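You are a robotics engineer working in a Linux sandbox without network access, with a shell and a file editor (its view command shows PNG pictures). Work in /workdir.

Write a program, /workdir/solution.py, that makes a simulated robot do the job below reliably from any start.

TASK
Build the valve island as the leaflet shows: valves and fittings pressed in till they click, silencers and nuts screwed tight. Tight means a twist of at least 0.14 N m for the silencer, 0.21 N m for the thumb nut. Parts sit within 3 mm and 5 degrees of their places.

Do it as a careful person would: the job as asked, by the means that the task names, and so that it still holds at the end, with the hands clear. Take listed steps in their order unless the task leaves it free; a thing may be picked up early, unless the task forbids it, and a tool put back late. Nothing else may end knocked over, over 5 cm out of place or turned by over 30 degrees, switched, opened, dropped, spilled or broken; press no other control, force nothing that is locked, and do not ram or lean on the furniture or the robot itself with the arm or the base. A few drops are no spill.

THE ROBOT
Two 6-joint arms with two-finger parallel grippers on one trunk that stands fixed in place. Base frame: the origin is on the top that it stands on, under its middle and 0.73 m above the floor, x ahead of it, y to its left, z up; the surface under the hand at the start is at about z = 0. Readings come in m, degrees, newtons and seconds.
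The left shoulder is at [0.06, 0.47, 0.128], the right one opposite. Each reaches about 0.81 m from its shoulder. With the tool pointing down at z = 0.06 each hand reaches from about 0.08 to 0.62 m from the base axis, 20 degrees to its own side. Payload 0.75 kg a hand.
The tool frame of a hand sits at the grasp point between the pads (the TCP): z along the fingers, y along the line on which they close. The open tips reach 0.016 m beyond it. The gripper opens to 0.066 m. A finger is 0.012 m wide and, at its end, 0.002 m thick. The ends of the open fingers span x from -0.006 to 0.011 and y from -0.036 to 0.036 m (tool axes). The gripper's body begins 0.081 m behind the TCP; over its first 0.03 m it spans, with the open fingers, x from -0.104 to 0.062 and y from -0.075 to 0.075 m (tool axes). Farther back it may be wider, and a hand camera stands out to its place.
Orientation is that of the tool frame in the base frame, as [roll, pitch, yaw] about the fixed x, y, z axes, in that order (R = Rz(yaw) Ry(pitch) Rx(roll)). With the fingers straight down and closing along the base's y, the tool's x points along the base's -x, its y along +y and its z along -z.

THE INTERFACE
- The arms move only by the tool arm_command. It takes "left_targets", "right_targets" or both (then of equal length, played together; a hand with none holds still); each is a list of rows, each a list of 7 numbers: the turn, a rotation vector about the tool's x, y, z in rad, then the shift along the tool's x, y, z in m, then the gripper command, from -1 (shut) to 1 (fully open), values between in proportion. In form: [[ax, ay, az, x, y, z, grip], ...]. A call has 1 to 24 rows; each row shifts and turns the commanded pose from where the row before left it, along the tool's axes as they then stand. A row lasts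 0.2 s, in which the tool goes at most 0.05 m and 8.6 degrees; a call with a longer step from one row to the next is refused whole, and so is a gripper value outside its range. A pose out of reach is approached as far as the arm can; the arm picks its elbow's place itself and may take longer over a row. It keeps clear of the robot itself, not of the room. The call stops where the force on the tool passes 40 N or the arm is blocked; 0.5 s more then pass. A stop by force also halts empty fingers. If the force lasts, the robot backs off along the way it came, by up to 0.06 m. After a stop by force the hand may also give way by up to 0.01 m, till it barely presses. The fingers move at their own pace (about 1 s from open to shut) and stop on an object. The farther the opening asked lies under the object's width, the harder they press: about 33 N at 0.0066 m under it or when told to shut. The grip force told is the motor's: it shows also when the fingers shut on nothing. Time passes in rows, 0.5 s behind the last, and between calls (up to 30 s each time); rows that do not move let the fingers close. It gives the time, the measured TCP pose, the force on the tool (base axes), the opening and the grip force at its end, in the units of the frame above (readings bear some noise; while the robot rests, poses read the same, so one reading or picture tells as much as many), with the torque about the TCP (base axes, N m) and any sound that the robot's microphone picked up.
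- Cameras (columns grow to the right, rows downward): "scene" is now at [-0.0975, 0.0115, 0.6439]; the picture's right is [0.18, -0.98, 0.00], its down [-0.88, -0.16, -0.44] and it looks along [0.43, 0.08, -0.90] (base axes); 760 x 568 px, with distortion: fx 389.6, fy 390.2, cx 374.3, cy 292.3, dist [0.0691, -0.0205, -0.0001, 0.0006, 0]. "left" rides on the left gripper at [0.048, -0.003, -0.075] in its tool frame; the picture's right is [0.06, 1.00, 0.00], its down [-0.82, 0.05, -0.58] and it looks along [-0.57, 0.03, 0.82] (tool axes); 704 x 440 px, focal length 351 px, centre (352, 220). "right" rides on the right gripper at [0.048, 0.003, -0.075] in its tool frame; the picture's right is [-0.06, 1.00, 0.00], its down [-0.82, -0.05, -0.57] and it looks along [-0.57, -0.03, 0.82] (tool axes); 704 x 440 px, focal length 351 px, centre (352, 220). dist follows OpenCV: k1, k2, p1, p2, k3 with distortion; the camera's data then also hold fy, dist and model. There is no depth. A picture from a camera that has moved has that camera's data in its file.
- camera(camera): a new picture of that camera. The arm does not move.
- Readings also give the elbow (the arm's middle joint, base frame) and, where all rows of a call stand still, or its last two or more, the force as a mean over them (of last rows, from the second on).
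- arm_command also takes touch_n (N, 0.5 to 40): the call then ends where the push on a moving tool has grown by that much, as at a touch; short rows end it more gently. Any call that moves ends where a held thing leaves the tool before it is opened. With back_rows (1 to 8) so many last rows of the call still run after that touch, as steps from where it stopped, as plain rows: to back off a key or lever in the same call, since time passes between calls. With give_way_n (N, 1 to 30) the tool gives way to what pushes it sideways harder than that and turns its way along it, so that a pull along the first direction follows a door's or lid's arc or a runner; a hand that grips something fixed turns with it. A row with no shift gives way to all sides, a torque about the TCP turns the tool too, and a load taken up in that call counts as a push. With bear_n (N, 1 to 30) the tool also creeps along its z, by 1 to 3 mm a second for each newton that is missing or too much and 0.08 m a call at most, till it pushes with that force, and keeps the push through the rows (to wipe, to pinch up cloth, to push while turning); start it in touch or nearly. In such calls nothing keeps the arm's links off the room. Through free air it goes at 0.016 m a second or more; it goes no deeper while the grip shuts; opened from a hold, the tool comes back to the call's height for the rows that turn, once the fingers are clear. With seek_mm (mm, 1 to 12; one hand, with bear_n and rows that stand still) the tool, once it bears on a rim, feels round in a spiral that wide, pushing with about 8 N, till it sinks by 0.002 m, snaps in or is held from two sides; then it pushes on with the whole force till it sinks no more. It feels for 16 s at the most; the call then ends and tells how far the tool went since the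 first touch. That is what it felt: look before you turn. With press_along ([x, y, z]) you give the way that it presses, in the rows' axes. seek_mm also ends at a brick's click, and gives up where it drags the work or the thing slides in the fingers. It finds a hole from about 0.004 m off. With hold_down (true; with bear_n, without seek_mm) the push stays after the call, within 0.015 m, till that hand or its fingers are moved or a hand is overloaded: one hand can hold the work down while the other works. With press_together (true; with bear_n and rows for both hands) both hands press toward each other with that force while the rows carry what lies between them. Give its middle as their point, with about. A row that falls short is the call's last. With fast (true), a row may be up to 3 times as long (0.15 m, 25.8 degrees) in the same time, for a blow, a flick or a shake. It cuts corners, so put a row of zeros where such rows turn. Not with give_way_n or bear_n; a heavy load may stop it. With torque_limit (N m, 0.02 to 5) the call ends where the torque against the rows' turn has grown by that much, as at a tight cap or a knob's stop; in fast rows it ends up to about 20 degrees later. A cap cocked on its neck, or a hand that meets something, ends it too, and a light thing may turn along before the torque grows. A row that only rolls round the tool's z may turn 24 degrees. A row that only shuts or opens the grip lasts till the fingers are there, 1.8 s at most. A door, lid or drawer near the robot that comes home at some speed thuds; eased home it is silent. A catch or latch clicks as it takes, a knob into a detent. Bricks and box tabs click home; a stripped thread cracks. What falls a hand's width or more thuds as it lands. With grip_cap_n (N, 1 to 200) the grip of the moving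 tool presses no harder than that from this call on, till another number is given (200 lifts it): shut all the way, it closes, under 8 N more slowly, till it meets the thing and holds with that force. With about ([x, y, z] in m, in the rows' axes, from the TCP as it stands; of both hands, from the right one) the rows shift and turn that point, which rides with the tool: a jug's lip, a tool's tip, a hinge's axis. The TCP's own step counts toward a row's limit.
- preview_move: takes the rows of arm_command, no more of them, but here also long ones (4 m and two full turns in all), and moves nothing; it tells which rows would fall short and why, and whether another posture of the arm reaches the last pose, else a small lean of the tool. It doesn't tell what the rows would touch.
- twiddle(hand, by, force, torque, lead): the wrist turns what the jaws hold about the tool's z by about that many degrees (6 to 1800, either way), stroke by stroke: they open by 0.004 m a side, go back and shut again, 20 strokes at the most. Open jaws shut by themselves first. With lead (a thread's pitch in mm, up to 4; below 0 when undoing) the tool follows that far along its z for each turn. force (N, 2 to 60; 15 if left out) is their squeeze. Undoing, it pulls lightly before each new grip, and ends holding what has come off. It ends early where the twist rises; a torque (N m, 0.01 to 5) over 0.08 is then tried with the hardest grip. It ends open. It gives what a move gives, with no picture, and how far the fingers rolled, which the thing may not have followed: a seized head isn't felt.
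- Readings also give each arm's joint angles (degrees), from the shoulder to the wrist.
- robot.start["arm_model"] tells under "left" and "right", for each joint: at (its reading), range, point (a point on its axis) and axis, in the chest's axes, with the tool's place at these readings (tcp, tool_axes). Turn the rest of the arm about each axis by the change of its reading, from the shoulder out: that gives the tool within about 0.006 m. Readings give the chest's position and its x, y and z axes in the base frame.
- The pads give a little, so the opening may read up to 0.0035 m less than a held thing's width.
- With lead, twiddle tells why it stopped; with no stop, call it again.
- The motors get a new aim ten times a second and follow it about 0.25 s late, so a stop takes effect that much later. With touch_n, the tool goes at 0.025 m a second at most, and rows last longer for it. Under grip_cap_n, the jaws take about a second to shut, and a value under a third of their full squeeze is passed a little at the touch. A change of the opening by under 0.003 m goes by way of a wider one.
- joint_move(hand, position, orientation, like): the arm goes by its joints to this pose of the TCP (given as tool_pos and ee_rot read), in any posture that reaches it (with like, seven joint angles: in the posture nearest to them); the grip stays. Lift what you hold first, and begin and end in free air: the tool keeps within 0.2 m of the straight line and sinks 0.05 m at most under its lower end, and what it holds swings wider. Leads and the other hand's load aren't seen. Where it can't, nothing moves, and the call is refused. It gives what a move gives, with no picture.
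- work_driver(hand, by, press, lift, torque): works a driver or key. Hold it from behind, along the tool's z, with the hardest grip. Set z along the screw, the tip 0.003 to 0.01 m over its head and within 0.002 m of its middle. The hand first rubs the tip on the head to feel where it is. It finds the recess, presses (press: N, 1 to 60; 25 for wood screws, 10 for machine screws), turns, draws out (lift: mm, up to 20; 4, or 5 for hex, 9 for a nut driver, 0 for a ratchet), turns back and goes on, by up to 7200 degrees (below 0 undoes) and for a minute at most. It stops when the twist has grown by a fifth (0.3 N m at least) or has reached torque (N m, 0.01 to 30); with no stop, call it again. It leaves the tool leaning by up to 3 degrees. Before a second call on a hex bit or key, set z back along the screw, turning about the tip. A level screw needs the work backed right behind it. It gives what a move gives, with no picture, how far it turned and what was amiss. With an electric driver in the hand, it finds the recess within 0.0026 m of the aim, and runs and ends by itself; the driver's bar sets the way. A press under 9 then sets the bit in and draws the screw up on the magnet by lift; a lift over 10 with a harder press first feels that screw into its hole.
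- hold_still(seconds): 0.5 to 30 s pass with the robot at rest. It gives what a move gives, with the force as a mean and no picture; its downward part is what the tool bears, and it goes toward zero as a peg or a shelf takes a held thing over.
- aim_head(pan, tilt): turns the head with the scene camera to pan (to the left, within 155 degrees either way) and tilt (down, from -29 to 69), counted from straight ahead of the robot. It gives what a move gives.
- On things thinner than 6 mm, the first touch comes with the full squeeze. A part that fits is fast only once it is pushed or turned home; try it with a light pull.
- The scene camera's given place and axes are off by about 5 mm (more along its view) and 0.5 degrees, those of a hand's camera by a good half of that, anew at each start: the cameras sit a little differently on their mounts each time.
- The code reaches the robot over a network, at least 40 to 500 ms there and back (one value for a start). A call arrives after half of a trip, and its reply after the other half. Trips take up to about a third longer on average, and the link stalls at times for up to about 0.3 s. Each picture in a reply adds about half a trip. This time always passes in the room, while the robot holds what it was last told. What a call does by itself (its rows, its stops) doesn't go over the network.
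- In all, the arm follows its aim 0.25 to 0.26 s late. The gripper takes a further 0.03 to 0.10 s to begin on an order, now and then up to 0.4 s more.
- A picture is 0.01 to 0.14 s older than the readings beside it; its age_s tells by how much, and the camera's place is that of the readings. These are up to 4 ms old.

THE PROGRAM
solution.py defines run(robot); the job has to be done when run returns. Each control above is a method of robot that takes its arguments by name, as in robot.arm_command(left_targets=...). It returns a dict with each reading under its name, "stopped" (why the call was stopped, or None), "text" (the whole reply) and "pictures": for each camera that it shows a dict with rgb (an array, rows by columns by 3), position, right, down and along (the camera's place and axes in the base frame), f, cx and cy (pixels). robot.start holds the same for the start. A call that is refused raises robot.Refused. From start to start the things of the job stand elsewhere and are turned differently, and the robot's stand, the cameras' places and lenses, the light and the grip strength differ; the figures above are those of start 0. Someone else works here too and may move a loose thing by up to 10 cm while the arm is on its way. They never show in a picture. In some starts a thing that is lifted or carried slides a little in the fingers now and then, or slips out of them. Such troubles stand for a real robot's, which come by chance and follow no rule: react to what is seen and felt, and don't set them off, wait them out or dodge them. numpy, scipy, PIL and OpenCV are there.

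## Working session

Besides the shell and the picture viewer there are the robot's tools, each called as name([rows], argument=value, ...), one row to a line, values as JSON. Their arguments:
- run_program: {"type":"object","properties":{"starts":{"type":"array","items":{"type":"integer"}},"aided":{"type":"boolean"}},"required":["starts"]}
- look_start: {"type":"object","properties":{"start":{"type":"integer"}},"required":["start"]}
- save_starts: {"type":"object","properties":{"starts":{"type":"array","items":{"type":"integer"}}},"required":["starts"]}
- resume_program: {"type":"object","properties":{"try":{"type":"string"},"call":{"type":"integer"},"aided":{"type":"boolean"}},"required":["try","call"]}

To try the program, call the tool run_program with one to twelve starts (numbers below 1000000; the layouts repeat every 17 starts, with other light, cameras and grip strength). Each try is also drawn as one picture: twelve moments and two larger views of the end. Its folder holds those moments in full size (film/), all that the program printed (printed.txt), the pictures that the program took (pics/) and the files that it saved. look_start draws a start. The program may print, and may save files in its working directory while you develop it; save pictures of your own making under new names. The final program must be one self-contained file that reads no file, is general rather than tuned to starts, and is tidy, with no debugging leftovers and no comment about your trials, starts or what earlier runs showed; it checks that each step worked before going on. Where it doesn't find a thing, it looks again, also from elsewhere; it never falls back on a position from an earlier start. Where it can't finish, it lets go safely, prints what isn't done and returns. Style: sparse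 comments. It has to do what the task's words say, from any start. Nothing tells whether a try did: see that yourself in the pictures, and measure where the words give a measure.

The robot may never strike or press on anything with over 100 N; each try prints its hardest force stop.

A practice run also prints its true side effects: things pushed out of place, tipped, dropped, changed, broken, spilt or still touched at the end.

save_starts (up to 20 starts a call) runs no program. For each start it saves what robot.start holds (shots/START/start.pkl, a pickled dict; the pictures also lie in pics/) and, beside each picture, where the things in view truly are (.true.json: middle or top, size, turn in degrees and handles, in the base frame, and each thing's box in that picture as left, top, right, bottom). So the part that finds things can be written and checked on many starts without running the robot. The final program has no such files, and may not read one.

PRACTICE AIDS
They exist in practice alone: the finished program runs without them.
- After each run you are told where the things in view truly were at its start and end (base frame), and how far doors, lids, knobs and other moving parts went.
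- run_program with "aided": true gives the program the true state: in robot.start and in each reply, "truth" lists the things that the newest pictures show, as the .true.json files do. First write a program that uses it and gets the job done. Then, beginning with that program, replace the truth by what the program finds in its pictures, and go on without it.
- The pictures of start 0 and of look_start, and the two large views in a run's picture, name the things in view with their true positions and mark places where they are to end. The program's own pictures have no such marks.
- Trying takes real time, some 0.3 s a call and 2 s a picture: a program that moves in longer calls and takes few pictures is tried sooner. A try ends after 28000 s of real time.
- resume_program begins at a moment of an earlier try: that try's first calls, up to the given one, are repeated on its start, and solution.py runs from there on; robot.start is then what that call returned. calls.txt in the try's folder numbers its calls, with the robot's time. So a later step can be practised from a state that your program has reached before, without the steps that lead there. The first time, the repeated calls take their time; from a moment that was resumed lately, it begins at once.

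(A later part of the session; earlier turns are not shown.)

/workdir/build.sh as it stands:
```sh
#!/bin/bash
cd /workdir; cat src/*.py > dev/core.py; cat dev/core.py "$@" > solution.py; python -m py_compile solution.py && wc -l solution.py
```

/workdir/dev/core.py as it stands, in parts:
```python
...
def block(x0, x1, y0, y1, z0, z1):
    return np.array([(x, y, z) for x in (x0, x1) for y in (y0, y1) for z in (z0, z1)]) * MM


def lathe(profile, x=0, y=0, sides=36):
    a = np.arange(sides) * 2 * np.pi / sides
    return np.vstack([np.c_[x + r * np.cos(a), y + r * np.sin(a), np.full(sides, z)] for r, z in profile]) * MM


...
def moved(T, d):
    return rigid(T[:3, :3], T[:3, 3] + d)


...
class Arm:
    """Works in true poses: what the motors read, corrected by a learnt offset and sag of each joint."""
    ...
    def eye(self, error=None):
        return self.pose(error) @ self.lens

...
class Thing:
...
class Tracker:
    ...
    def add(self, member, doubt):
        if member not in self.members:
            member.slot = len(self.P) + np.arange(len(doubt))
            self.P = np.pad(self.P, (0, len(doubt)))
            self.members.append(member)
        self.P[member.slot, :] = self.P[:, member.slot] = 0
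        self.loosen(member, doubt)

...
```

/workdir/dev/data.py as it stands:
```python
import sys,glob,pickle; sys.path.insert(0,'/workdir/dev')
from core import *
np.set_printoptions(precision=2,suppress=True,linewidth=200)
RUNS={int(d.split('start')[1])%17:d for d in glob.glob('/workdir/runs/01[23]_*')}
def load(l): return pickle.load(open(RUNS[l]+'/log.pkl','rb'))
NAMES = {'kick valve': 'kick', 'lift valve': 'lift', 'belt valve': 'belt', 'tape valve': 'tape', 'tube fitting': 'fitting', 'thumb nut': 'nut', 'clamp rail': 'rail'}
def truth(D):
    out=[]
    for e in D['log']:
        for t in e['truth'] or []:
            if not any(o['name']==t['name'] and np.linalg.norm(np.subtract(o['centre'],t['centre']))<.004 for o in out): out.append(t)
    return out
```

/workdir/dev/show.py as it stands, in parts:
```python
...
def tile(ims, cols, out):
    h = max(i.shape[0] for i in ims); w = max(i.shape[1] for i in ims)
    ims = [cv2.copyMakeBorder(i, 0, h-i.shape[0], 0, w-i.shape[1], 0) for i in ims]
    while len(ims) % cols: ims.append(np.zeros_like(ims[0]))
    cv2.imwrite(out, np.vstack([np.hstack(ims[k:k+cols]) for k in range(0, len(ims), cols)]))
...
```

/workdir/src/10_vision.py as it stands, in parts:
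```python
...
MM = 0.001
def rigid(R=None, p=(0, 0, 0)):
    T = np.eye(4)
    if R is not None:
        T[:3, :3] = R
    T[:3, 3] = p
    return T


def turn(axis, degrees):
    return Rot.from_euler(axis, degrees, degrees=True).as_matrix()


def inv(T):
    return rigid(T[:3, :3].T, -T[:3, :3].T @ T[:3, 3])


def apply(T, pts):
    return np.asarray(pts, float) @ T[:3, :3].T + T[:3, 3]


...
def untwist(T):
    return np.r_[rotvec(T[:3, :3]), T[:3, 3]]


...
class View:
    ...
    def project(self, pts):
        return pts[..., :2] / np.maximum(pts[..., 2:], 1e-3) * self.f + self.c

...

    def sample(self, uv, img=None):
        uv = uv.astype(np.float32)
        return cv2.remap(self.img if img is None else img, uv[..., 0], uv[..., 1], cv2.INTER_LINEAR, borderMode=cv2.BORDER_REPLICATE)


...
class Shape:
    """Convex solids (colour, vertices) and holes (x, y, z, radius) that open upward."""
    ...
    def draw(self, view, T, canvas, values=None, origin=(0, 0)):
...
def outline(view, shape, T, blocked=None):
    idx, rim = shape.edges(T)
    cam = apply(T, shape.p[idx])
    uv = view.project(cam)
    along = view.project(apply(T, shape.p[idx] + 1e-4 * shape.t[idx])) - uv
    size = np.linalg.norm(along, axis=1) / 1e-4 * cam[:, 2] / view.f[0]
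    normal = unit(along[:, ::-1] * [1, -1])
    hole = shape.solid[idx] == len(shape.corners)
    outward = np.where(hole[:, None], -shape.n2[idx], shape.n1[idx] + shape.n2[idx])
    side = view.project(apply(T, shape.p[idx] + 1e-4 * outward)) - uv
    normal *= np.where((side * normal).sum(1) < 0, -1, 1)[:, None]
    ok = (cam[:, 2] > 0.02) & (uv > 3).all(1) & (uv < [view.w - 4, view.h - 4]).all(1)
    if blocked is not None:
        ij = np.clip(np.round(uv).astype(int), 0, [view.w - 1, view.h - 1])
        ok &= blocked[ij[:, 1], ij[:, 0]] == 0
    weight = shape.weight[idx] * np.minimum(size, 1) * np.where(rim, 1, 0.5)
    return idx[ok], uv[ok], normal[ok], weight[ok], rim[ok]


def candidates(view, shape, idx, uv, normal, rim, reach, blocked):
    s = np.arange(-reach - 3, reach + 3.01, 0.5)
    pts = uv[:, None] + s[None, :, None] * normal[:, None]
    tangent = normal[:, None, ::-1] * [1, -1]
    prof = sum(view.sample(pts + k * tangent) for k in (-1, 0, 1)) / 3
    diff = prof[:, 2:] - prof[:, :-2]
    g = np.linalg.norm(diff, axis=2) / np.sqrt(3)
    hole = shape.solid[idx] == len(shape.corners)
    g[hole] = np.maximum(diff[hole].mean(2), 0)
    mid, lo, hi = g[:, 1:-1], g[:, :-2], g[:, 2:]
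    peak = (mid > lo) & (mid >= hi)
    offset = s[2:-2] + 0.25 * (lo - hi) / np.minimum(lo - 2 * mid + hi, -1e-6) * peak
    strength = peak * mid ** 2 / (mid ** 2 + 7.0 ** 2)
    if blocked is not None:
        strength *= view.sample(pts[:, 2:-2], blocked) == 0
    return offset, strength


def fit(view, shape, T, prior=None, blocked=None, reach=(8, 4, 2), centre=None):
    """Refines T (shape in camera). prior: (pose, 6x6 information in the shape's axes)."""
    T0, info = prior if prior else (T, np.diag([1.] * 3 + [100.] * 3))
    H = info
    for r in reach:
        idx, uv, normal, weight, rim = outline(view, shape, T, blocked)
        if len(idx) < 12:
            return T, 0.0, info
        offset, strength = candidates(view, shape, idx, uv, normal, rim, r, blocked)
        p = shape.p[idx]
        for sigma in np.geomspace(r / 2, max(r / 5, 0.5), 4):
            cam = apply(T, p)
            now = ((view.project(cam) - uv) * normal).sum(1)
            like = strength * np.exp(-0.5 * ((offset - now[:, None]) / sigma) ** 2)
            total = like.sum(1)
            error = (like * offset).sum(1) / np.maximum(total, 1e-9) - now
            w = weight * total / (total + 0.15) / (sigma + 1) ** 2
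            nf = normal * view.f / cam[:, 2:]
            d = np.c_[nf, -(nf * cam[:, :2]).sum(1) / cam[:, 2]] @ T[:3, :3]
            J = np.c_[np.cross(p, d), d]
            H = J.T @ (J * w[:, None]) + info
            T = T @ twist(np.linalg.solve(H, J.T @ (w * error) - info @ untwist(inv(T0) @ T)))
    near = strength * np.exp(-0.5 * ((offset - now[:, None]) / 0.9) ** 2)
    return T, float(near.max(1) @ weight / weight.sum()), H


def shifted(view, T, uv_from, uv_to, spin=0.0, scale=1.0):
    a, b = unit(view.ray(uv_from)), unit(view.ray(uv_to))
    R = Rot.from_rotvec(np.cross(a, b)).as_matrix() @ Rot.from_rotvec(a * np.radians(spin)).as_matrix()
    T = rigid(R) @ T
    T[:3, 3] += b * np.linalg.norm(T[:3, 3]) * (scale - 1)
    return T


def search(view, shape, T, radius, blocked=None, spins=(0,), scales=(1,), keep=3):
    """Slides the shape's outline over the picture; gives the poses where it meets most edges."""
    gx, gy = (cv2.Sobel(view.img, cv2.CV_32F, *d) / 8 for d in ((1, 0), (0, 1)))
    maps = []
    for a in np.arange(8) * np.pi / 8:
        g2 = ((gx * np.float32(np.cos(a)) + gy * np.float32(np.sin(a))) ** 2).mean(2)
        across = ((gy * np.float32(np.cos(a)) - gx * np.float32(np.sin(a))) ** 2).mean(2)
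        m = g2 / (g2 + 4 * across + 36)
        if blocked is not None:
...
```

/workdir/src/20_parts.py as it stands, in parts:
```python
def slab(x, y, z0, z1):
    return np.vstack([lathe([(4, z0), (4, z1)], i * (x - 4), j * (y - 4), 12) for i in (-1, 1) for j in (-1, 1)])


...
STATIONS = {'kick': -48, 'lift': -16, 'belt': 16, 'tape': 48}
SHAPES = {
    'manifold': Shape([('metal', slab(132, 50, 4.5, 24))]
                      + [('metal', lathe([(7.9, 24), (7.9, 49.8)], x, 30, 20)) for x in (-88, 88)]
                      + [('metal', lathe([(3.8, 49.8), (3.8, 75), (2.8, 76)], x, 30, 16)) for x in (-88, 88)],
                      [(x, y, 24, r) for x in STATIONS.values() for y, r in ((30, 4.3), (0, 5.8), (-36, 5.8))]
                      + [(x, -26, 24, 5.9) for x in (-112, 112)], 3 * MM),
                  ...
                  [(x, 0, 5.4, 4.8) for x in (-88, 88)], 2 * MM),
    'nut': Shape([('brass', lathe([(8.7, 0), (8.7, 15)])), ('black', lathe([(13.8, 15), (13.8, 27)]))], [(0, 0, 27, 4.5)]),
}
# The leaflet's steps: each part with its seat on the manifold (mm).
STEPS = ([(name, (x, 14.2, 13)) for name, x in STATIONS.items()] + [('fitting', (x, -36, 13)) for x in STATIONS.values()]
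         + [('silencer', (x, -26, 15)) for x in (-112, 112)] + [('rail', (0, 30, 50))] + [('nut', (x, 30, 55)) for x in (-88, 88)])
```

View /workdir/runs/012_start17/film.png

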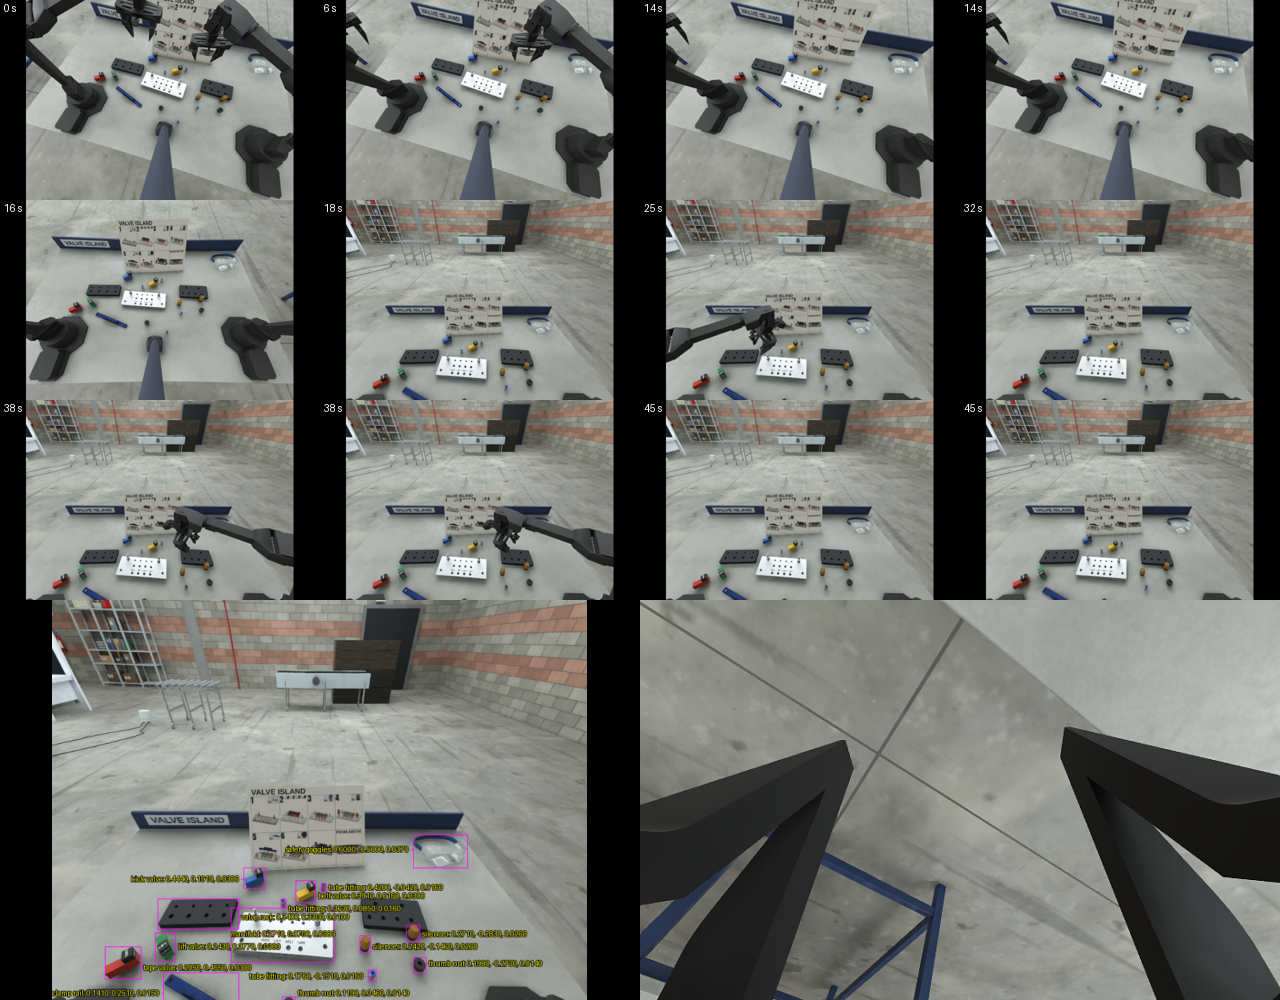

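```bash
cd /workdir && python - <<'EOF'
import re
p='src/10_vision.py'; s=open(p).read()
i=s.index('def search(')
s=s[:i]+'''def edge_maps(view, blocked):
    """How clearly an edge runs in each of eight directions, at half size."""
    gx, gy = (cv2.Sobel(view.img, cv2.CV_32F, *d) / 8 for d in ((1, 0), (0, 1)))
    xx, xy, yy = (gx * gx).mean(2), (gx * gy).mean(2), (gy * gy).mean(2)
    maps = []
    for a in np.arange(8, dtype=np.float32) * np.float32(np.pi / 8):
        g2 = xx * np.cos(a) ** 2 + xy * np.sin(2 * a) + yy * np.sin(a) ** 2
        m = g2 / (4 * (xx + yy) - 3 * g2 + 36)
        if blocked is not None:
            m[blocked > 0] = 0.2
        maps.append(cv2.resize(cv2.GaussianBlur(m, (0, 0), 1.5), None, fx=0.5, fy=0.5, interpolation=cv2.INTER_AREA))
    return np.array(maps)


def slide(view, shape, poses, radius, blocked):
    """Slides each pose's outline over the picture; gives (pose, middle, shift) where it meets most edges, best first."""
    n = int(radius / 2)
    maps = np.pad(edge_maps(view, blocked), ((0, 0), (n + 1, n + 1), (n + 1, n + 1)), constant_values=0.12)
    found = []
    for T in poses:
        idx, uv, normal, weight, _ = outline(view, shape, T)
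        if len(idx) < 12:
            continue
        pick = slice(None, None, max(1, len(idx) // 400))
        bins = np.round(np.arctan2(normal[:, 1], normal[:, 0]) * 8 / np.pi).astype(int) % 8
        score = np.zeros((2 * n + 1, 2 * n + 1), np.float32)
        for (u, v), b, w in zip(np.round(uv[pick] / 2 - 0.25).astype(int) + 1, bins[pick], weight[pick]):
            score += w * maps[b, v:v + 2 * n + 1, u:u + 2 * n + 1]
        score /= max(weight[pick].sum(), 1e-6)
        for v, u in np.argwhere((score == cv2.dilate(score, np.ones((7, 7)))) & (score > 0.8 * score.max())):
            found.append((score[v, u], T, uv.mean(0), 2.0 * np.array([u - n, v - n])))
    return [f[1:] for f in sorted(found, key=lambda f: -f[0])]


def search(view, shape, T, radius, blocked=None, spins=(0,), scales=(1,), keep=3):
    uv = outline(view, shape, T)[1]
    if len(uv) < 12:
        return []
    poses = [shifted(view, T, uv.mean(0), uv.mean(0), spin, scale) for spin in spins for scale in scales]
    return [shifted(view, T1, mid, mid + shift) for T1, mid, shift in slide(view, shape, poses, radius, blocked)[:keep]]
'''
s=s.replace("def fit(view, shape, T, prior=None, blocked=None, reach=(8, 4, 2), centre=None):","def fit(view, shape, T, prior, blocked=None, reach=(8, 4, 2)):").replace("    T0, info = prior if prior else (T, np.diag([1.] * 3 + [100.] * 3))\n","    T0, info = prior\n")
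s=s.replace("def candidates(view, shape, idx, uv, normal, rim, reach, blocked)","def candidates(view, shape, idx, uv, normal, reach, blocked)").replace("candidates(view, shape, idx, uv, normal, rim, r, blocked)","candidates(view, shape, idx, uv, normal, r, blocked)").replace("        idx, uv, normal, weight, rim = outline(view, shape, T, blocked)","        idx, uv, normal, weight = outline(view, shape, T, blocked)").replace("weight[ok], rim[ok]","weight[ok]").replace("idx, uv, normal, weight, _ = outline","idx, uv, normal, weight = outline")
s=s.replace('''    def sample(self, uv, img=None):''','''    def ground(self, eye, uv, z=0.0):
        ray = self.ray(uv) @ eye[:3, :3].T
        return eye[:3, 3] + ray * (z - eye[2, 3]) / np.minimum(ray[..., 2:], -0.05)

    def sample(self, uv, img=None):''')
open(p,'w').write(s)
p='src/20_parts.py'; s=open(p).read()
s=s.replace("""[(0, 0, 27, 4.5)]),
}""","""[(0, 0, 27, 4.5)]),
    'long rack': Shape([('black', slab(100, 38, 0, 20))], step=3 * MM),
    'wide rack': Shape([('black', slab(88, 44, 0, 20))], step=3 * MM),
}
ROUND = ('fitting', 'silencer', 'nut')
# The ways a part can lie, upright first: turns about its x and y.
RESTS = {'fitting': [(0, 0), (0, 90), (0, 180)], 'silencer': [(0, 0), (0, 92), (0, 180)], 'nut': [(0, 0), (0, 71), (0, 90), (0, 180)],
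         'rail': [(0, 0), (103, 0), (180, 0)], 'long rack': [(0, 0)], 'wide rack': [(0, 0)],
         **dict.fromkeys(STATIONS, [(0, 0), (0, 90), (0, -90), (90, 0), (-90, 0), (-150, 0)])}


def resting(kind, rest, yaw, xy=(0, 0)):
    R = turn('xyz', [*rest, yaw])
    return rigid(R, [*xy, -(SHAPES[kind].points @ R[2]).min()])

""")
open(p,'w').write(s)
EOF
cat > src/45_survey.py <<'EOF'


class Overhead(View):
    """A picture turned as if its camera looked straight down on the table."""
    PIXEL, FAR, SIDE = 1.6 * MM, 0.66, 0.45

    def __init__(self, view, eye):
        self.eye = rigid(np.array([[0., -1, 0], [-1, 0, 0], [0, 0, -1]]), eye[:3, 3])
        self.h, self.w = 440, 560
        self.f = np.full(2, eye[2, 3] / self.PIXEL)
        self.c = np.array([self.SIDE - eye[1, 3], self.FAR - eye[0, 3]]) / self.PIXEL
        rays = self.ray(pixels(self)) @ self.eye[:3, :3].T @ eye[:3, :3]
        self.img = view.sample(np.clip(view.project(rays), -9, 2000))


def pixels(view):
    return np.stack(np.meshgrid(np.arange(view.w), np.arange(view.h)), -1)


def ramp(x, a, b):
    return np.clip((x - a) / (b - a), 0, 1)


def in_axes(R, doubt):
    """Information in a thing's axes from doubts about turn and shift in other axes."""
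    A = np.kron(np.eye(2), R)
    return A.T @ np.diag(1 / np.square(doubt)) @ A


def refit(view, eye, shape, W, blocked=None, reach=(3, 2)):
    """Fits a thing that stays on its support."""
    T = inv(eye) @ W
    T, score, _ = fit(view, shape, T, (T, in_axes(W[:3, :3], [1e-3, 1e-3, 0.1, 0.005, 0.005, 1e-4])), blocked, reach)
    return eye @ T, score


def find_manifold(view, eye, shape, near, radius):
    top = Overhead(view, eye)
    poses = [inv(top.eye) @ rigid(turn('z', yaw), [*near, 0]) for yaw in range(0, 360, 3)]
    found = []
    for T, _, shift in slide(top, shape, poses, radius / top.PIXEL, None)[:16]:
        W = moved(top.eye @ T, -0.96 * top.PIXEL * np.array([shift[1], shift[0], 0]))
        found += [refit(view, eye, shape, W @ rigid(turn('z', half)), None, (4, 2)) for half in (0, 180)]
    return max(found, key=lambda f: f[1])


def find_leaflet(view, eye):
    """The sheet leans back and bears four by two dark drawings; gives the middle of its lower edge."""
    def sheet(across, up):
        return np.array([(v * np.sin(LEAN), u, v * np.cos(LEAN)) for u in across for v in up]) * MM

    grey = cv2.GaussianBlur(np.log(view.img.mean(2) + 5), (0, 0), 2)
    columns, rows = [-150, -50, 50, 150], (58, 192)
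    dark = sheet(columns, rows)
    light = [sheet(np.add(columns, du), np.add(rows, dv)) for du, dv in ((0, -38), (-10, 42), (50, -20), (-50, -20))]
    grid = np.stack(np.meshgrid(np.arange(0.38, 0.7, 0.005), np.arange(-0.4, 0.4, 0.005), [0]), -1).reshape(-1, 1, 3)
    best = None, 0.1
    for yaw in range(-30, 31, 3):
        d, *l = (view.sample(view.project(apply(inv(eye), grid + p @ turn('z', yaw).T)), grey) for p in [dark] + light)
        score = np.minimum(np.min(l, 0) - d, 0.4).mean(1)
        if score.max() > best[1]:
            best = rigid(turn('z', yaw), grid[score.argmax(), 0]), score.max()
    return best


class Scan:
    """Finds loose things in one picture by matching drawings of them with its colours."""
    TINTS = {'blue': 0, 'navy': 0, 'green': 1, 'red': 2, 'yellow': 3, 'bronze': 3, 'brass': 3, 'black': 4}

    def __init__(self, view, eye, blocked):
        self.view, self.eye, self.blocked = view, eye, blocked
        x, y, _ = view.ground(eye, pixels(view)).transpose(2, 0, 1)
        self.table = (x > -0.1) & (x < 0.74) & (np.abs(y) < 0.66) & (blocked == 0)
        white = np.percentile(view.img[self.table], 60, 0) if self.table.any() else 255
        hue, colour, light = cv2.split(cv2.cvtColor(np.float32(view.img / white), cv2.COLOR_RGB2HSV))
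        vivid = ramp(colour, 0.15, 0.4) * ramp(light, 0.12, 0.22)
        self.maps = [vivid * ramp(np.abs((hue - h + 180) % 360 - 180), w + 8, w) for h, w in ((222, 20), (137, 25), (2, 14), (42, 14))]
        self.maps.append(ramp(light, 0.66, 0.5) * (1 - vivid))
        self.free = [np.float32(blocked == 0) for _ in self.maps]

    def paint(self, shape, W, size, origin=(0, 0)):
        tints = [self.TINTS.get(c, 8) + 1 for c in shape.colours]
        canvas = shape.draw(self.view, inv(self.eye) @ W, np.zeros(size, np.uint8), tints, origin)
        return {t - 1: np.uint8(canvas == t) for t in set(tints) - {9}}

    def hide(self, shape, W):
        for tint, mask in self.paint(shape, W, self.table.shape).items():
            self.free[tint] *= 1 - cv2.dilate(mask, np.ones((5, 5)))

    def match(self, shape, W, main, reach):
        """The share of overlap between drawing and colours at the best shift, and the pose there."""
        uv = self.view.project(apply(inv(self.eye) @ W, shape.points))
        low, high = np.floor(uv.min(0)).astype(int) - 5, np.ceil(uv.max(0)).astype(int) + 6
        if (high - low).max() > 900:
            return 0.0, W
        size, middle = tuple(high - low + 2 * reach), tuple((low + high - 1) / 2)
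        both, either = 0, 1e-3
        for tint, mask in self.paint(shape, W, (high - low)[::-1], low).items():
            free = cv2.getRectSubPix(self.free[tint], size, middle)
            seen = cv2.getRectSubPix(self.maps[tint], size, middle) * free
            around = cv2.dilate(mask, np.ones((9, 9))) if tint == main else mask
            hit, near, shown = (cv2.matchTemplate(a, np.float32(b), cv2.TM_CCORR) for a, b in ((seen, mask), (seen, around), (free, mask)))
            both = both + 2 * hit
            either = either + near + 0.7 * shown + 0.3 * mask.sum()
        _, score, _, at = cv2.minMaxLoc(both / either)
        a, b = self.view.ground(self.eye, [middle, np.add(middle, at) - reach], apply(W, shape.points)[:, 2].mean())
        return score, moved(W, b - a)

    def find(self, kind, count, floor):
        shape = SHAPES[kind]
        k = {'fitting': 2, 'silencer': 2, 'nut': 1, 'rail': 1}.get(kind, 0)
        main, body = self.TINTS[shape.colours[k]], shape.corners[k]
        width = np.sort(np.ptp(body, axis=0))[1] * self.view.f[0] / self.eye[2, 3] / 1.2
        blobs = self.maps[main] * self.free[main]
        blobs = (cv2.GaussianBlur(blobs, (0, 0), width / 3) - 0.7 * cv2.blur(blobs, (int(4 * width),) * 2)) * self.table
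        peaks = np.argwhere((blobs > 0.08) & (blobs == cv2.dilate(blobs, np.ones((int(1.5 * width),) * 2))))
        long = np.ptp(shape.points[:, 0]) > 0.1
        found = []
        for v, u in sorted(peaks, key=lambda p: -blobs[tuple(p)])[:2 * count + 2]:
            tried = []
            for rest in RESTS[kind]:
                yaws = [0] if kind in ROUND and rest[1] % 180 == 0 else range(0, 360 if rest[0] else 180, 4) if long else range(0, 360, 15)
                for yaw in yaws:
                    W = resting(kind, rest, yaw)
                    centre = apply(W, body.mean(0))
                    spot = self.view.ground(self.eye, (u, v), centre[2] + floor(self.view.ground(self.eye, (u, v), centre[2] + 0.022)))
                    tried.append(self.match(shape, moved(W, spot - centre), main, int(width * (1.2 if kind == 'rail' else 0.6))))
            ranked = []
            for _, W in sorted(tried, key=lambda t: -t[0])[:4]:
                W, edges = refit(self.view, self.eye, shape, W, self.blocked)
                ranked.append((self.match(shape, W, main, 1)[0] + 0.3 * edges + 0.03 * (W[2, 2] > 0.9), W))
            found.append(max(ranked, key=lambda r: r[0]))
        things = []
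        for first, W in sorted(found, key=lambda f: -f[0]):
            score = self.match(shape, W, main, 1)[0]
            DEBUG.append((kind, W, first, score))
            if len(things) < count and score > 0.55:
                things.append(Thing(kind, W))
                self.hide(shape, W)
        return things


DEBUG = []
LEAN = np.radians(28)
EOF
./build.sh >/dev/null; cat > dev/s5.py <<'EOF'
from data import *
import time
for l in range(17):
    D=load(l); e=D['log'][0]; T=truth(D); v=View(e['pic']); t0=time.time()
    L,sc=find_leaflet(v,v.read); t=[t for t in T if t['name']=='leaflet'][0]
    Lt=rigid(turn('z',t['yaw']+90),[*t['centre'][:2],0])@rigid(None,[-.096,0,0]); d=untwist(inv(Lt)@L); t1=time.time()
    W,s2=find_manifold(v,v.read,SHAPES['manifold'],(.3,0),.25); t=[t for t in T if t['name']=='manifold'][0]
    d2=untwist(inv(rigid(turn('z',t['yaw']),[*t['centre'][:2],0]))@W); s3=refit(v,v.read,SHAPES['manifold'],W@rigid(turn('z',180)))[1]
    print(l,'leaf %.2f'%sc,d[2:5]*[57,1e3,1e3],'%.1fs'%(t1-t0),'man %.2f %.2f'%(s2,s3),d2[2:5]*[57,1e3,1e3],'%.1fs'%(time.time()-t1))
EOF
python dev/s5.py
```

```text
0 leaf 0.38 [ 1.99 11.42  8.92] 0.4s man 0.73 0.44 [  0.21 -15.01  -6.42] 1.8s
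1 leaf 0.39 [ 1.99  1.96 -1.36] 0.4s man 0.78 0.48 [ 0.41 -0.59 -6.37] 1.7s
2 leaf 0.39 [ 2.98 12.   -2.  ] 0.4s man 0.81 0.56 [ 0.05  4.5  -4.26] 1.7s
3 leaf 0.39 [  4.97  11.38 -15.36] 0.4s man 0.80 0.50 [0.61 0.97 2.18] 1.8s
4 leaf 0.38 [ 1.99 10.07  4.5 ] 0.4s man 0.76 0.48 [ -0.84 -14.04  -6.27] 1.8s
5 leaf 0.39 [  4.97   6.24 -17.19] 0.4s man 0.82 0.50 [ 0.16  0.61 -3.36] 1.8s
6 leaf 0.38 [  4.97  26.53 -16.43] 0.4s man 0.78 0.53 [0.25 7.56 3.45] 1.8s
7 leaf 0.38 [  1.99  29.09 -16.63] 0.4s man 0.77 0.55 [ 0.27 13.38 -3.25] 1.8s
8 leaf 0.39 [  1.99  10.79 -11.51] 0.4s man 0.76 0.47 [-0.65 -1.29  1.51] 1.7s
9 leaf 0.38 [ 2.98 17.27 -7.13] 0.4s man 0.78 0.48 [-0.32 -0.71  4.23] 1.8s
10 leaf 0.38 [  2.98  14.   -22.  ] 0.4s man 0.77 0.48 [0.11 7.54 4.82] 1.8s
11 leaf 0.38 [ 2.98 10.   -8.  ] 0.4s man 0.73 0.55 [-0.05 -4.3   4.95] 1.7s
12 leaf 0.38 [ 1.99  5.87 -6.43] 0.4s man 0.75 0.46 [ 0.41  4.56 -0.68] 1.7s
13 leaf 0.38 [  4.97  36.02 -14.28] 0.4s man 0.65 0.38 [ 0.67  4.04 14.61] 1.7s
14 leaf 0.38 [ 2.98 11.33 -8.44] 0.4s man 0.84 0.56 [ 0.24  2.56 -1.74] 1.7s
15 leaf 0.37 [  0.99  -3.83 -10.74] 0.4s man 0.68 0.44 [ 0.01  8.45 -3.3 ] 1.7s
16 leaf 0.38 [1.99 2.   0.64] 0.4s man 0.83 0.59 [ 0.32  3.41 -7.57] 1.7s
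```

```bash
cd /workdir && sed -i 's/columns, rows = \[-150, -50, 50, 150\], (58, 192)/columns, rows = [-154, -52, 50, 152], (68, 196)/; s/np.minimum(np.min(l, 0) - d, 0.4).mean(1)/np.minimum(np.min(l, 0) - d, 0.7).mean(1)/; s/((0, -38), (-10, 42), (50, -20), (-50, -20))/((0, -45), (5, 42), (50, -20), (-50, -20))/' src/45_survey.py && cat > src/50_room.py <<'EOF'


def fixtures(arms, leaflet):
    """Solids that are no part of the job: the mast, the arms' feet and the leaflet."""
    solids = [lathe([(56, 0), (56, 12)], sides=32), lathe([(40, 0), (40, 100)], sides=32)]
    solids += [lathe([(27, z - 100), (27, z)], -0.16 * (z - 100), 0, 32) for z in range(200, 701, 100)]
    for arm in arms:
        x, y = arm.chain.base[:2] / MM
        solids += [lathe([(112, 0), (112, 22)], x, y, 32), lathe([(72, 0), (72, 165)], x, y, 32), block(x - 210, x, y - 65, y + 65, 0, 70)]
    sheet = [apply(leaflet, block(z * np.tan(LEAN) - 8, 195, -215, 215, 0, z + 15)) for z in range(0, 260, 15)]
    return solids, sheet


def masked(view, eye, solids):
    mask = np.zeros((view.h, view.w), np.uint8)
    for solid in solids:
        cam = apply(inv(eye), solid)
        if cam[:, 2].min() > 0.01:
            cv2.fillConvexPoly(mask, cv2.convexHull(np.clip(view.project(cam), -4000, 4000).astype(np.int32)), 1)
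    return mask
EOF
./build.sh >/dev/null; cat > dev/s6.py <<'EOF'
from data import *
from show import tile
import time
class R: pass
ims=[]
for l in map(int,sys.argv[1:]):
    D=load(l); e=D['log'][0]; T=truth(D); v=View(e['pic']); r=R(); r.start=D['start']; arms=[Arm(r,h) for h in('left','right')]
    L,sc=find_leaflet(v,v.read); t=[t for t in T if t['name']=='leaflet'][0]
    Lt=rigid(turn('z',t['yaw']+90),[*t['centre'][:2],0])@rigid(None,[-.096,0,0]); d=untwist(inv(Lt)@L); t1=time.time()
    W,s2=find_manifold(v,v.read,SHAPES['manifold'],(.3,0),.25)
    fx,sheet=fixtures(arms,L); mask=masked(v,v.read,fx+[apply(L,[(z*np.tan(LEAN),y,z) for z in(.03,.3) for y in(-.215,.215)])])
    sc=Scan(v,v.read,mask); DEBUG.clear(); th=[]; t1=time.time()
    for k,n in (('long rack',1),('wide rack',1),('rail',1),('kick',1),('lift',1),('belt',1),('tape',1),('silencer',2),('nut',2),('fitting',4)):
        th+=sc.find(k,n,lambda p:0)
    out=[];fp=[]
    N2={**NAMES,'valve rack':'long rack','fittings rack':'wide rack'}
    for k,Wk,first,s in DEBUG:
        c=apply(Wk,(SHAPES[k].points.min(0)+SHAPES[k].points.max(0))/2)
        m=[t for t in T if N2.get(t['name'],t['name'])==k and np.linalg.norm(c[:2]-t['centre'][:2])<.03]
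        used=any(x.T is Wk for x in th)
        if m and used:
            t=m[0]; tilt=np.degrees(np.arccos(np.clip(Wk[2,2],-1,1))); dy=(np.degrees(np.arctan2(Wk[1,0],Wk[0,0]))-t['yaw']+180)%360-180
            if k not in STATIONS: dy=(dy+90)%180-90
            out.append('%s %.2f'%(k[:3],s)+(' TILT %.0f/%.0f'%(tilt,t['tilt']) if max(tilt,t['tilt'])>10 else ' YAW%.0f'%dy if k not in ROUND and abs(dy)>6 else ''))
        elif s>.4 or used: fp.append('%s%s %.2f (%.2f %.2f)'%('USED ' if used else '',k[:3],s,*c[:2]))
    print(l,d[2:5]*[57,1e3,1e3],'%.1fs'%(time.time()-t1),len(out),*out,'\n    FP',*fp)
    im=v.rgb[...,::-1].copy(); cv2.drawContours(im,cv2.findContours(mask,cv2.RETR_LIST,1)[0],-1,(0,0,255))
    for x in th:
        for u,w in outline(v,x.shape,inv(v.read)@x.T)[1].round().astype(int): im[w,u]=(255,0,255)
    ims.append(im[60:500])
tile(ims[:4],2,'v/a.png')
EOF
python dev/s6.py $(seq 0 16)
```

```text
0 [-3.98  7.47 24.23] 6.0s 4 lon 0.94 kic 0.83 lif 0.76 tap 0.83 
    FP lon 0.92 (-0.12 -0.67) lon 0.92 (-0.07 0.68) lon 0.46 (0.29 -0.28) USED wid 0.92 (-0.13 -0.66) wid 0.92 (-0.08 0.67) wid 0.50 (0.28 -0.27) wid 0.46 (0.70 -0.48) USED rai 0.72 (0.74 -0.57) rai 0.59 (0.66 -0.54) rai 0.56 (0.65 -0.46) rai 0.59 (0.45 0.20) kic 0.66 (0.65 -0.55) kic 0.69 (0.72 -0.25) kic 0.59 (0.63 -0.43) USED nut 0.68 (0.36 -0.31) USED nut 0.69 (-0.10 0.63) nut 0.66 (0.19 0.46) nut 0.68 (-0.04 0.66) nut 0.65 (0.70 -0.24) nut 0.60 (0.70 -0.38) fit 0.53 (0.62 -0.43) fit 0.54 (0.66 -0.59) fit 0.48 (0.69 -0.55)
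1 [-0.99  2.14  8.64] 6.4s 9 lon 0.96 wid 0.85 rai 0.91 bel 0.84 tap 0.85 sil 0.90 nut 0.77 TILT 71/0 fit 0.73 fit 0.73 
    FP lon 0.93 (-0.04 -0.65) lon 0.79 (0.39 -0.24) lon 0.89 (-0.03 0.66) wid 0.94 (-0.05 -0.66) wid 0.91 (-0.03 0.66) wid 0.52 (0.75 -0.49) rai 0.61 (0.71 -0.48) USED kic 0.71 (0.68 -0.43) kic 0.69 (0.71 -0.55) bel 0.76 (0.48 -0.26) bel 0.46 (0.46 -0.19) sil 0.54 (0.46 -0.19) USED nut 0.72 (0.00 0.63) nut 0.71 (0.01 -0.65) nut 0.72 (-0.10 -0.60) nut 0.70 (-0.06 0.60) nut 0.60 (0.44 0.22) USED fit 0.62 (0.74 -0.50) fit 0.53 (0.72 -0.60)
2 [ 2.98 -3.    3.  ] 5.6s 3 lon 0.92 lif 0.83 tap 0.77 
    FP lon 0.89 (-0.12 0.67) lon 0.59 (0.30 -0.29) lon 0.56 (0.72 -0.23) USED wid 0.89 (-0.12 0.68) wid 0.62 (0.29 -0.28) wid 0.51 (0.71 -0.51) wid 0.53 (0.72 -0.22) USED rai 0.61 (0.75 0.51) rai 0.61 (0.67 -0.56) rai 0.57 (0.66 -0.48) USED kic 0.67 (0.63 -0.43) kic 0.71 (0.72 -0.14) kic 0.68 (0.65 -0.56) kic 0.54 (0.72 0.65) USED bel 0.76 (0.45 -0.09) USED nut 0.71 (0.70 -0.50) USED nut 0.68 (0.70 -0.42) nut 0.67 (0.71 -0.14) nut 0.65 (0.33 -0.31) nut 0.62 (0.70 -0.36) nut 0.61 (0.70 -0.28) fit 0.53 (0.44 -0.18) USED fit 0.62 (0.69 -0.49) USED fit 0.57 (0.75 0.64) fit 0.54 (0.67 -0.61) fit 0.46 (0.68 -0.55) fit 0.45 (0.69 -0.57)
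3 [ 4.97  2.76 -8.24] 5.4s 4 lon 0.98 rai 0.91 kic 0.82 fit 0.67 
    FP lon 0.92 (-0.07 0.68) lon 0.92 (-0.09 -0.69) lon 0.67 (0.40 -0.20) USED wid 0.92 (-0.09 0.68) wid 0.92 (-0.08 -0.70) wid 0.73 (0.39 -0.19) wid 0.46 (0.74 -0.40) rai 0.61 (0.52 0.37) kic 0.64 (0.69 -0.40) kic 0.66 (0.71 -0.51) sil 0.51 (0.31 0.26) USED nut 0.63 (0.43 -0.27) USED nut 0.68 (-0.08 -0.66) USED fit 0.59 (0.53 -0.30) USED fit 0.56 (0.68 -0.40) fit 0.53 (0.74 -0.56) fit 0.49 (0.73 -0.43)
4 [-3.98 10.41 24.5 ] 6.6s 9 lon 0.94 wid 0.90 lif 0.64 YAW-17 bel 0.85 TILT 150/0 tap 0.87 sil 0.91 fit 0.65 fit 0.65 fit 0.57 
    FP lon 0.94 (-0.04 -0.66) lon 0.85 (0.39 -0.27) lon 0.89 (-0.03 0.66) wid 0.94 (-0.05 -0.66) wid 0.91 (-0.03 0.66) wid 0.42 (0.77 -0.33) USED rai 0.62 (0.70 -0.58) USED kic 0.61 (0.67 -0.46) bel 0.75 (0.34 -0.40) USED nut 0.61 (0.54 0.25) USED nut 0.71 (0.00 0.63) nut 0.71 (0.01 -0.65) nut 0.72 (-0.10 -0.60) nut 0.71 (-0.07 0.60) nut 0.55 (0.33 0.45)
5 [ 1.99 -2.47 -6.04] 6.7s 7 lon 0.92 wid 0.94 bel 0.86 tap 0.69 sil 0.90 fit 0.74 fit 0.70 
    FP lon 0.90 (0.38 -0.29) lon 0.89 (-0.02 -0.65) lon 0.85 (-0.00 0.64) wid 0.92 (-0.03 -0.65) wid 0.85 (0.00 0.65) USED rai 0.62 (0.71 -0.61) USED kic 0.64 (0.67 -0.49) bel 0.83 (0.43 -0.40) bel 0.58 (0.16 -0.36) USED sil 0.67 (0.18 -0.39) USED nut 0.73 (0.00 -0.62) USED nut 0.76 (-0.00 0.60) nut 0.71 (0.75 0.23) nut 0.71 (-0.05 -0.60) nut 0.55 (0.31 0.44) nut 0.45 (0.70 -0.51)
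6 [  4.97  11.37 -11.96] 5.2s 7 lon 0.94 wid 0.95 kic 0.70 lif 0.69 YAW20 tap 0.77 fit 0.73 fit 0.57 
    FP lon 0.89 (0.40 -0.28) USED rai 0.61 (0.73 -0.62) kic 0.58 (0.69 -0.50) nut 0.51 (0.17 0.42) fit 0.54 (0.69 -0.51)
7 [-0.99 31.7  -1.86] 7.4s 8 lon 0.90 wid 0.97 lif 0.86 tap 0.82 fit 0.78 fit 0.78 fit 0.66 fit 0.64 
    FP lon 0.90 (0.41 -0.33) lon 0.91 (-0.03 -0.65) lon 0.88 (-0.03 0.65) wid 0.93 (-0.04 -0.66) wid 0.91 (-0.03 0.66) wid 0.47 (0.77 -0.55) USED rai 0.62 (0.74 -0.60) rai 0.45 (0.27 0.31) USED kic 0.66 (0.31 0.31) USED bel 0.74 (0.20 -0.34) USED nut 0.73 (0.00 0.62) USED nut 0.72 (0.01 -0.64) nut 0.71 (-0.09 -0.60) nut 0.70 (-0.04 0.60) nut 0.57 (0.40 0.38) nut 0.55 (0.57 0.19) fit 0.69 (0.70 -0.56)
8 [ 1.99  0.96 -1.34] 6.5s 7 wid 0.97 rai 0.76 kic 0.77 lif 0.81 bel 0.84 TILT 150/0 nut 0.84 fit 0.66 
    FP USED lon 0.93 (-0.05 0.67) lon 0.93 (-0.07 -0.67) lon 0.90 (0.40 -0.33) lon 0.83 (0.39 0.25) wid 0.86 (0.39 0.25) wid 0.92 (-0.08 -0.67) wid 0.56 (0.75 -0.50) rai 0.63 (0.45 0.40) rai 0.60 (0.71 -0.58) kic 0.70 (0.68 -0.54) kic 0.66 (0.71 -0.66) bel 0.62 (0.44 -0.06) USED sil 0.60 (0.47 -0.07) USED nut 0.68 (0.37 0.32) nut 0.67 (0.41 0.22) nut 0.68 (-0.11 -0.61) nut 0.68 (-0.02 -0.67) nut 0.52 (0.52 0.02) fit 0.53 (0.48 -0.19) fit 0.54 (0.68 -0.55) fit 0.48 (0.73 -0.65)
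9 [-2.98 16.48  7.85] 6.7s 7 lon 0.94 wid 0.93 lif 0.81 bel 0.85 sil 0.93 sil 0.84 fit 0.69 
    FP lon 0.90 (0.40 -0.28) lon 0.92 (-0.13 0.67) lon 0.84 (-0.13 -0.67) wid 0.92 (-0.11 0.69) wid 0.85 (-0.13 -0.67) wid 0.40 (0.80 -0.25) USED rai 0.60 (0.72 -0.61) rai 0.56 (0.31 0.32) USED kic 0.66 (0.30 0.33) kic 0.54 (0.46 0.06) kic 0.56 (0.69 -0.49) bel 0.77 (0.42 -0.17) bel 0.73 (0.33 -0.36) USED nut 0.68 (0.49 0.07) USED nut 0.68 (-0.08 0.67) nut 0.58 (0.50 0.27) USED fit 0.68 (0.50 0.07) fit 0.52 (0.68 -0.50)
10 [  2.98   4.   -17.  ] 7.9s 6 lon 0.96 wid 0.95 kic 0.82 sil 0.89 fit 0.64 fit 0.58 
    FP lon 0.92 (-0.13 0.67) lon 0.90 (0.40 -0.29) lon 0.84 (-0.13 -0.67) wid 0.89 (-0.12 0.67) wid 0.85 (-0.11 -0.68) wid 0.42 (0.77 -0.59) USED rai 0.59 (0.72 -0.62) rai 0.61 (0.37 0.44) kic 0.60 (0.69 -0.50) kic 0.41 (0.41 -0.44) USED bel 0.75 (0.48 -0.22) bel 0.71 (0.51 -0.15) bel 0.52 (0.42 0.13) bel 0.52 (0.42 0.14) tap 0.47 (0.25 0.31) USED sil 0.58 (0.37 -0.44) sil 0.48 (0.43 0.11) sil 0.51 (0.43 0.15) USED nut 0.71 (0.27 0.34) USED nut 0.58 (0.15 0.41) nut 0.68 (-0.08 0.67) nut 0.43 (0.71 -0.52) nut 0.42 (0.34 0.41) fit 0.50 (0.40 0.46) fit 0.52 (0.52 -0.32) fit 0.52 (0.68 -0.51)
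11 [ 2.98 -5.   -3.  ] 7.1s 5 wid 0.90 sil 0.92 fit 0.75 fit 0.76 fit 0.62 
    FP USED lon 0.93 (-0.04 0.66) lon 0.93 (-0.07 -0.66) lon 0.86 (0.35 -0.32) lon 0.62 (0.29 0.30) wid 0.93 (-0.07 -0.67) wid 0.64 (0.29 0.30) wid 0.61 (0.71 -0.53) USED rai 0.62 (0.67 -0.65) USED kic 0.75 (0.63 -0.54) kic 0.73 (0.72 -0.47) USED bel 0.86 (0.30 -0.41) bel 0.84 (0.48 0.20) bel 0.76 (0.45 -0.35) USED sil 0.74 (0.46 0.22) USED nut 0.76 (0.70 -0.61) USED nut 0.72 (0.70 -0.53) nut 0.70 (0.70 -0.46) nut 0.71 (-0.10 -0.60) nut 0.66 (0.37 0.33) nut 0.71 (0.71 0.10) fit 0.44 (0.75 -0.46)
12 [ 1.99 -4.04 -1.25] 7.2s 4 lon 0.92 wid 0.91 fit 0.81 fit 0.71 
    FP lon 0.89 (0.39 -0.27) lon 0.83 (0.26 0.70) lon 0.49 (0.74 -0.56) wid 0.87 (0.27 0.72) wid 0.47 (0.75 -0.56) wid 0.43 (0.75 -0.37) USED rai 0.63 (0.71 -0.60) rai 0.49 (0.44 0.14) USED kic 0.74 (0.43 0.14) kic 0.68 (0.67 -0.48) USED bel 0.81 (0.31 -0.34) bel 0.56 (0.49 -0.37) USED sil 0.60 (0.48 -0.36) USED nut 0.86 (0.00 -0.61) USED nut 0.73 (0.21 0.67) nut 0.73 (0.75 -0.28) nut 0.55 (0.18 0.35) nut 0.62 (0.75 -0.52) nut 0.52 (0.33 -0.33) USED fit 0.56 (0.67 -0.49)
13 [  4.97  20.64 -10.61] 8.1s 7 rai 0.75 lif 0.84 bel 0.82 tap 0.59 sil 0.92 fit 0.73 fit 0.68 
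    FP USED lon 0.91 (0.37 -0.34) lon 0.93 (-0.05 -0.66) lon 0.91 (-0.02 0.66) lon 0.65 (0.32 0.30) USED wid 0.93 (-0.06 -0.67) wid 0.93 (-0.04 0.66) wid 0.71 (0.35 0.25) rai 0.63 (0.75 -0.64) rai 0.60 (0.70 -0.60) USED kic 0.60 (0.67 -0.55) kic 0.59 (0.70 -0.65) bel 0.79 (0.29 -0.35) bel 0.59 (0.45 -0.43) USED sil 0.62 (0.44 -0.42) USED nut 0.73 (0.32 0.32) USED nut 0.73 (0.30 -0.32) nut 0.71 (0.01 0.64) nut 0.74 (-0.09 0.60) nut 0.69 (0.31 -0.39) nut 0.56 (0.45 0.17) USED fit 0.59 (0.72 -0.65)
14 [ 2.98  1.08 -3.97] 6.8s 6 rai 0.76 lif 0.62 YAW-9 tap 0.81 sil 0.83 TILT 92/92 nut 0.73 fit 0.67 
    FP USED lon 0.89 (0.40 -0.33) lon 0.81 (0.39 0.24) lon 0.84 (-0.11 0.68) lon 0.61 (0.76 -0.51) USED wid 0.83 (0.38 0.24) wid 0.85 (-0.11 0.68) wid 0.56 (0.73 -0.50) wid 0.47 (0.81 0.24) rai 0.63 (0.73 -0.63) rai 0.60 (0.72 -0.59) USED kic 0.70 (0.68 -0.54) kic 0.67 (0.72 -0.66) kic 0.42 (0.32 -0.37) USED bel 0.58 (0.33 -0.51) bel 0.58 (0.46 -0.22) USED nut 0.70 (0.75 -0.42) nut 0.66 (0.75 -0.54) nut 0.62 (0.34 -0.38) nut 0.57 (0.50 0.36) nut 0.60 (-0.09 0.66) USED fit 0.58 (0.74 -0.61) fit 0.50 (0.53 -0.41) fit 0.48 (0.74 -0.65)
15 [-1.99 -4.   -0.75] 6.4s 6 lon 0.95 lif 0.69 bel 0.83 TILT 150/0 sil 0.76 nut 0.71 fit 0.66 
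    FP lon 0.43 (0.36 -0.24) wid 0.48 (0.34 -0.24) USED rai 0.61 (0.77 -0.52) rai 0.43 (0.69 -0.42) USED kic 0.59 (0.43 -0.27) kic 0.53 (0.71 -0.47) kic 0.50 (0.68 -0.39) bel 0.70 (0.47 -0.12) USED nut 0.75 (0.41 -0.23) nut 0.61 (0.49 0.10) nut 0.64 (0.37 -0.27) nut 0.50 (-0.04 0.41) nut 0.47 (-0.08 0.41) USED fit 0.59 (0.68 -0.39) USED fit 0.57 (0.72 -0.50) USED fit 0.56 (0.73 -0.46)
16 [-3.98  2.26 15.64] 6.0s 8 lon 0.94 wid 0.93 rai 0.60 kic 0.82 bel 0.89 TILT 90/90 tap 0.75 sil 0.88 fit 0.61 
    FP lon 0.87 (0.44 -0.30) lon 0.52 (0.76 -0.31) lon 0.47 (0.74 -0.48) wid 0.46 (0.80 0.41) wid 0.48 (0.79 -0.30) wid 0.46 (0.75 -0.56) rai 0.57 (0.71 -0.52) rai 0.63 (0.77 -0.63) rai 0.56 (0.34 0.41) kic 0.64 (0.68 -0.49) kic 0.64 (0.71 -0.60) bel 0.80 (0.37 -0.24) USED nut 0.69 (0.75 -0.23) USED nut 0.57 (0.75 -0.53) nut 0.60 (0.75 -0.32) nut 0.58 (0.75 -0.40) nut 0.57 (0.30 0.40) fit 0.53 (0.72 -0.65) fit 0.52 (0.67 -0.49)
```

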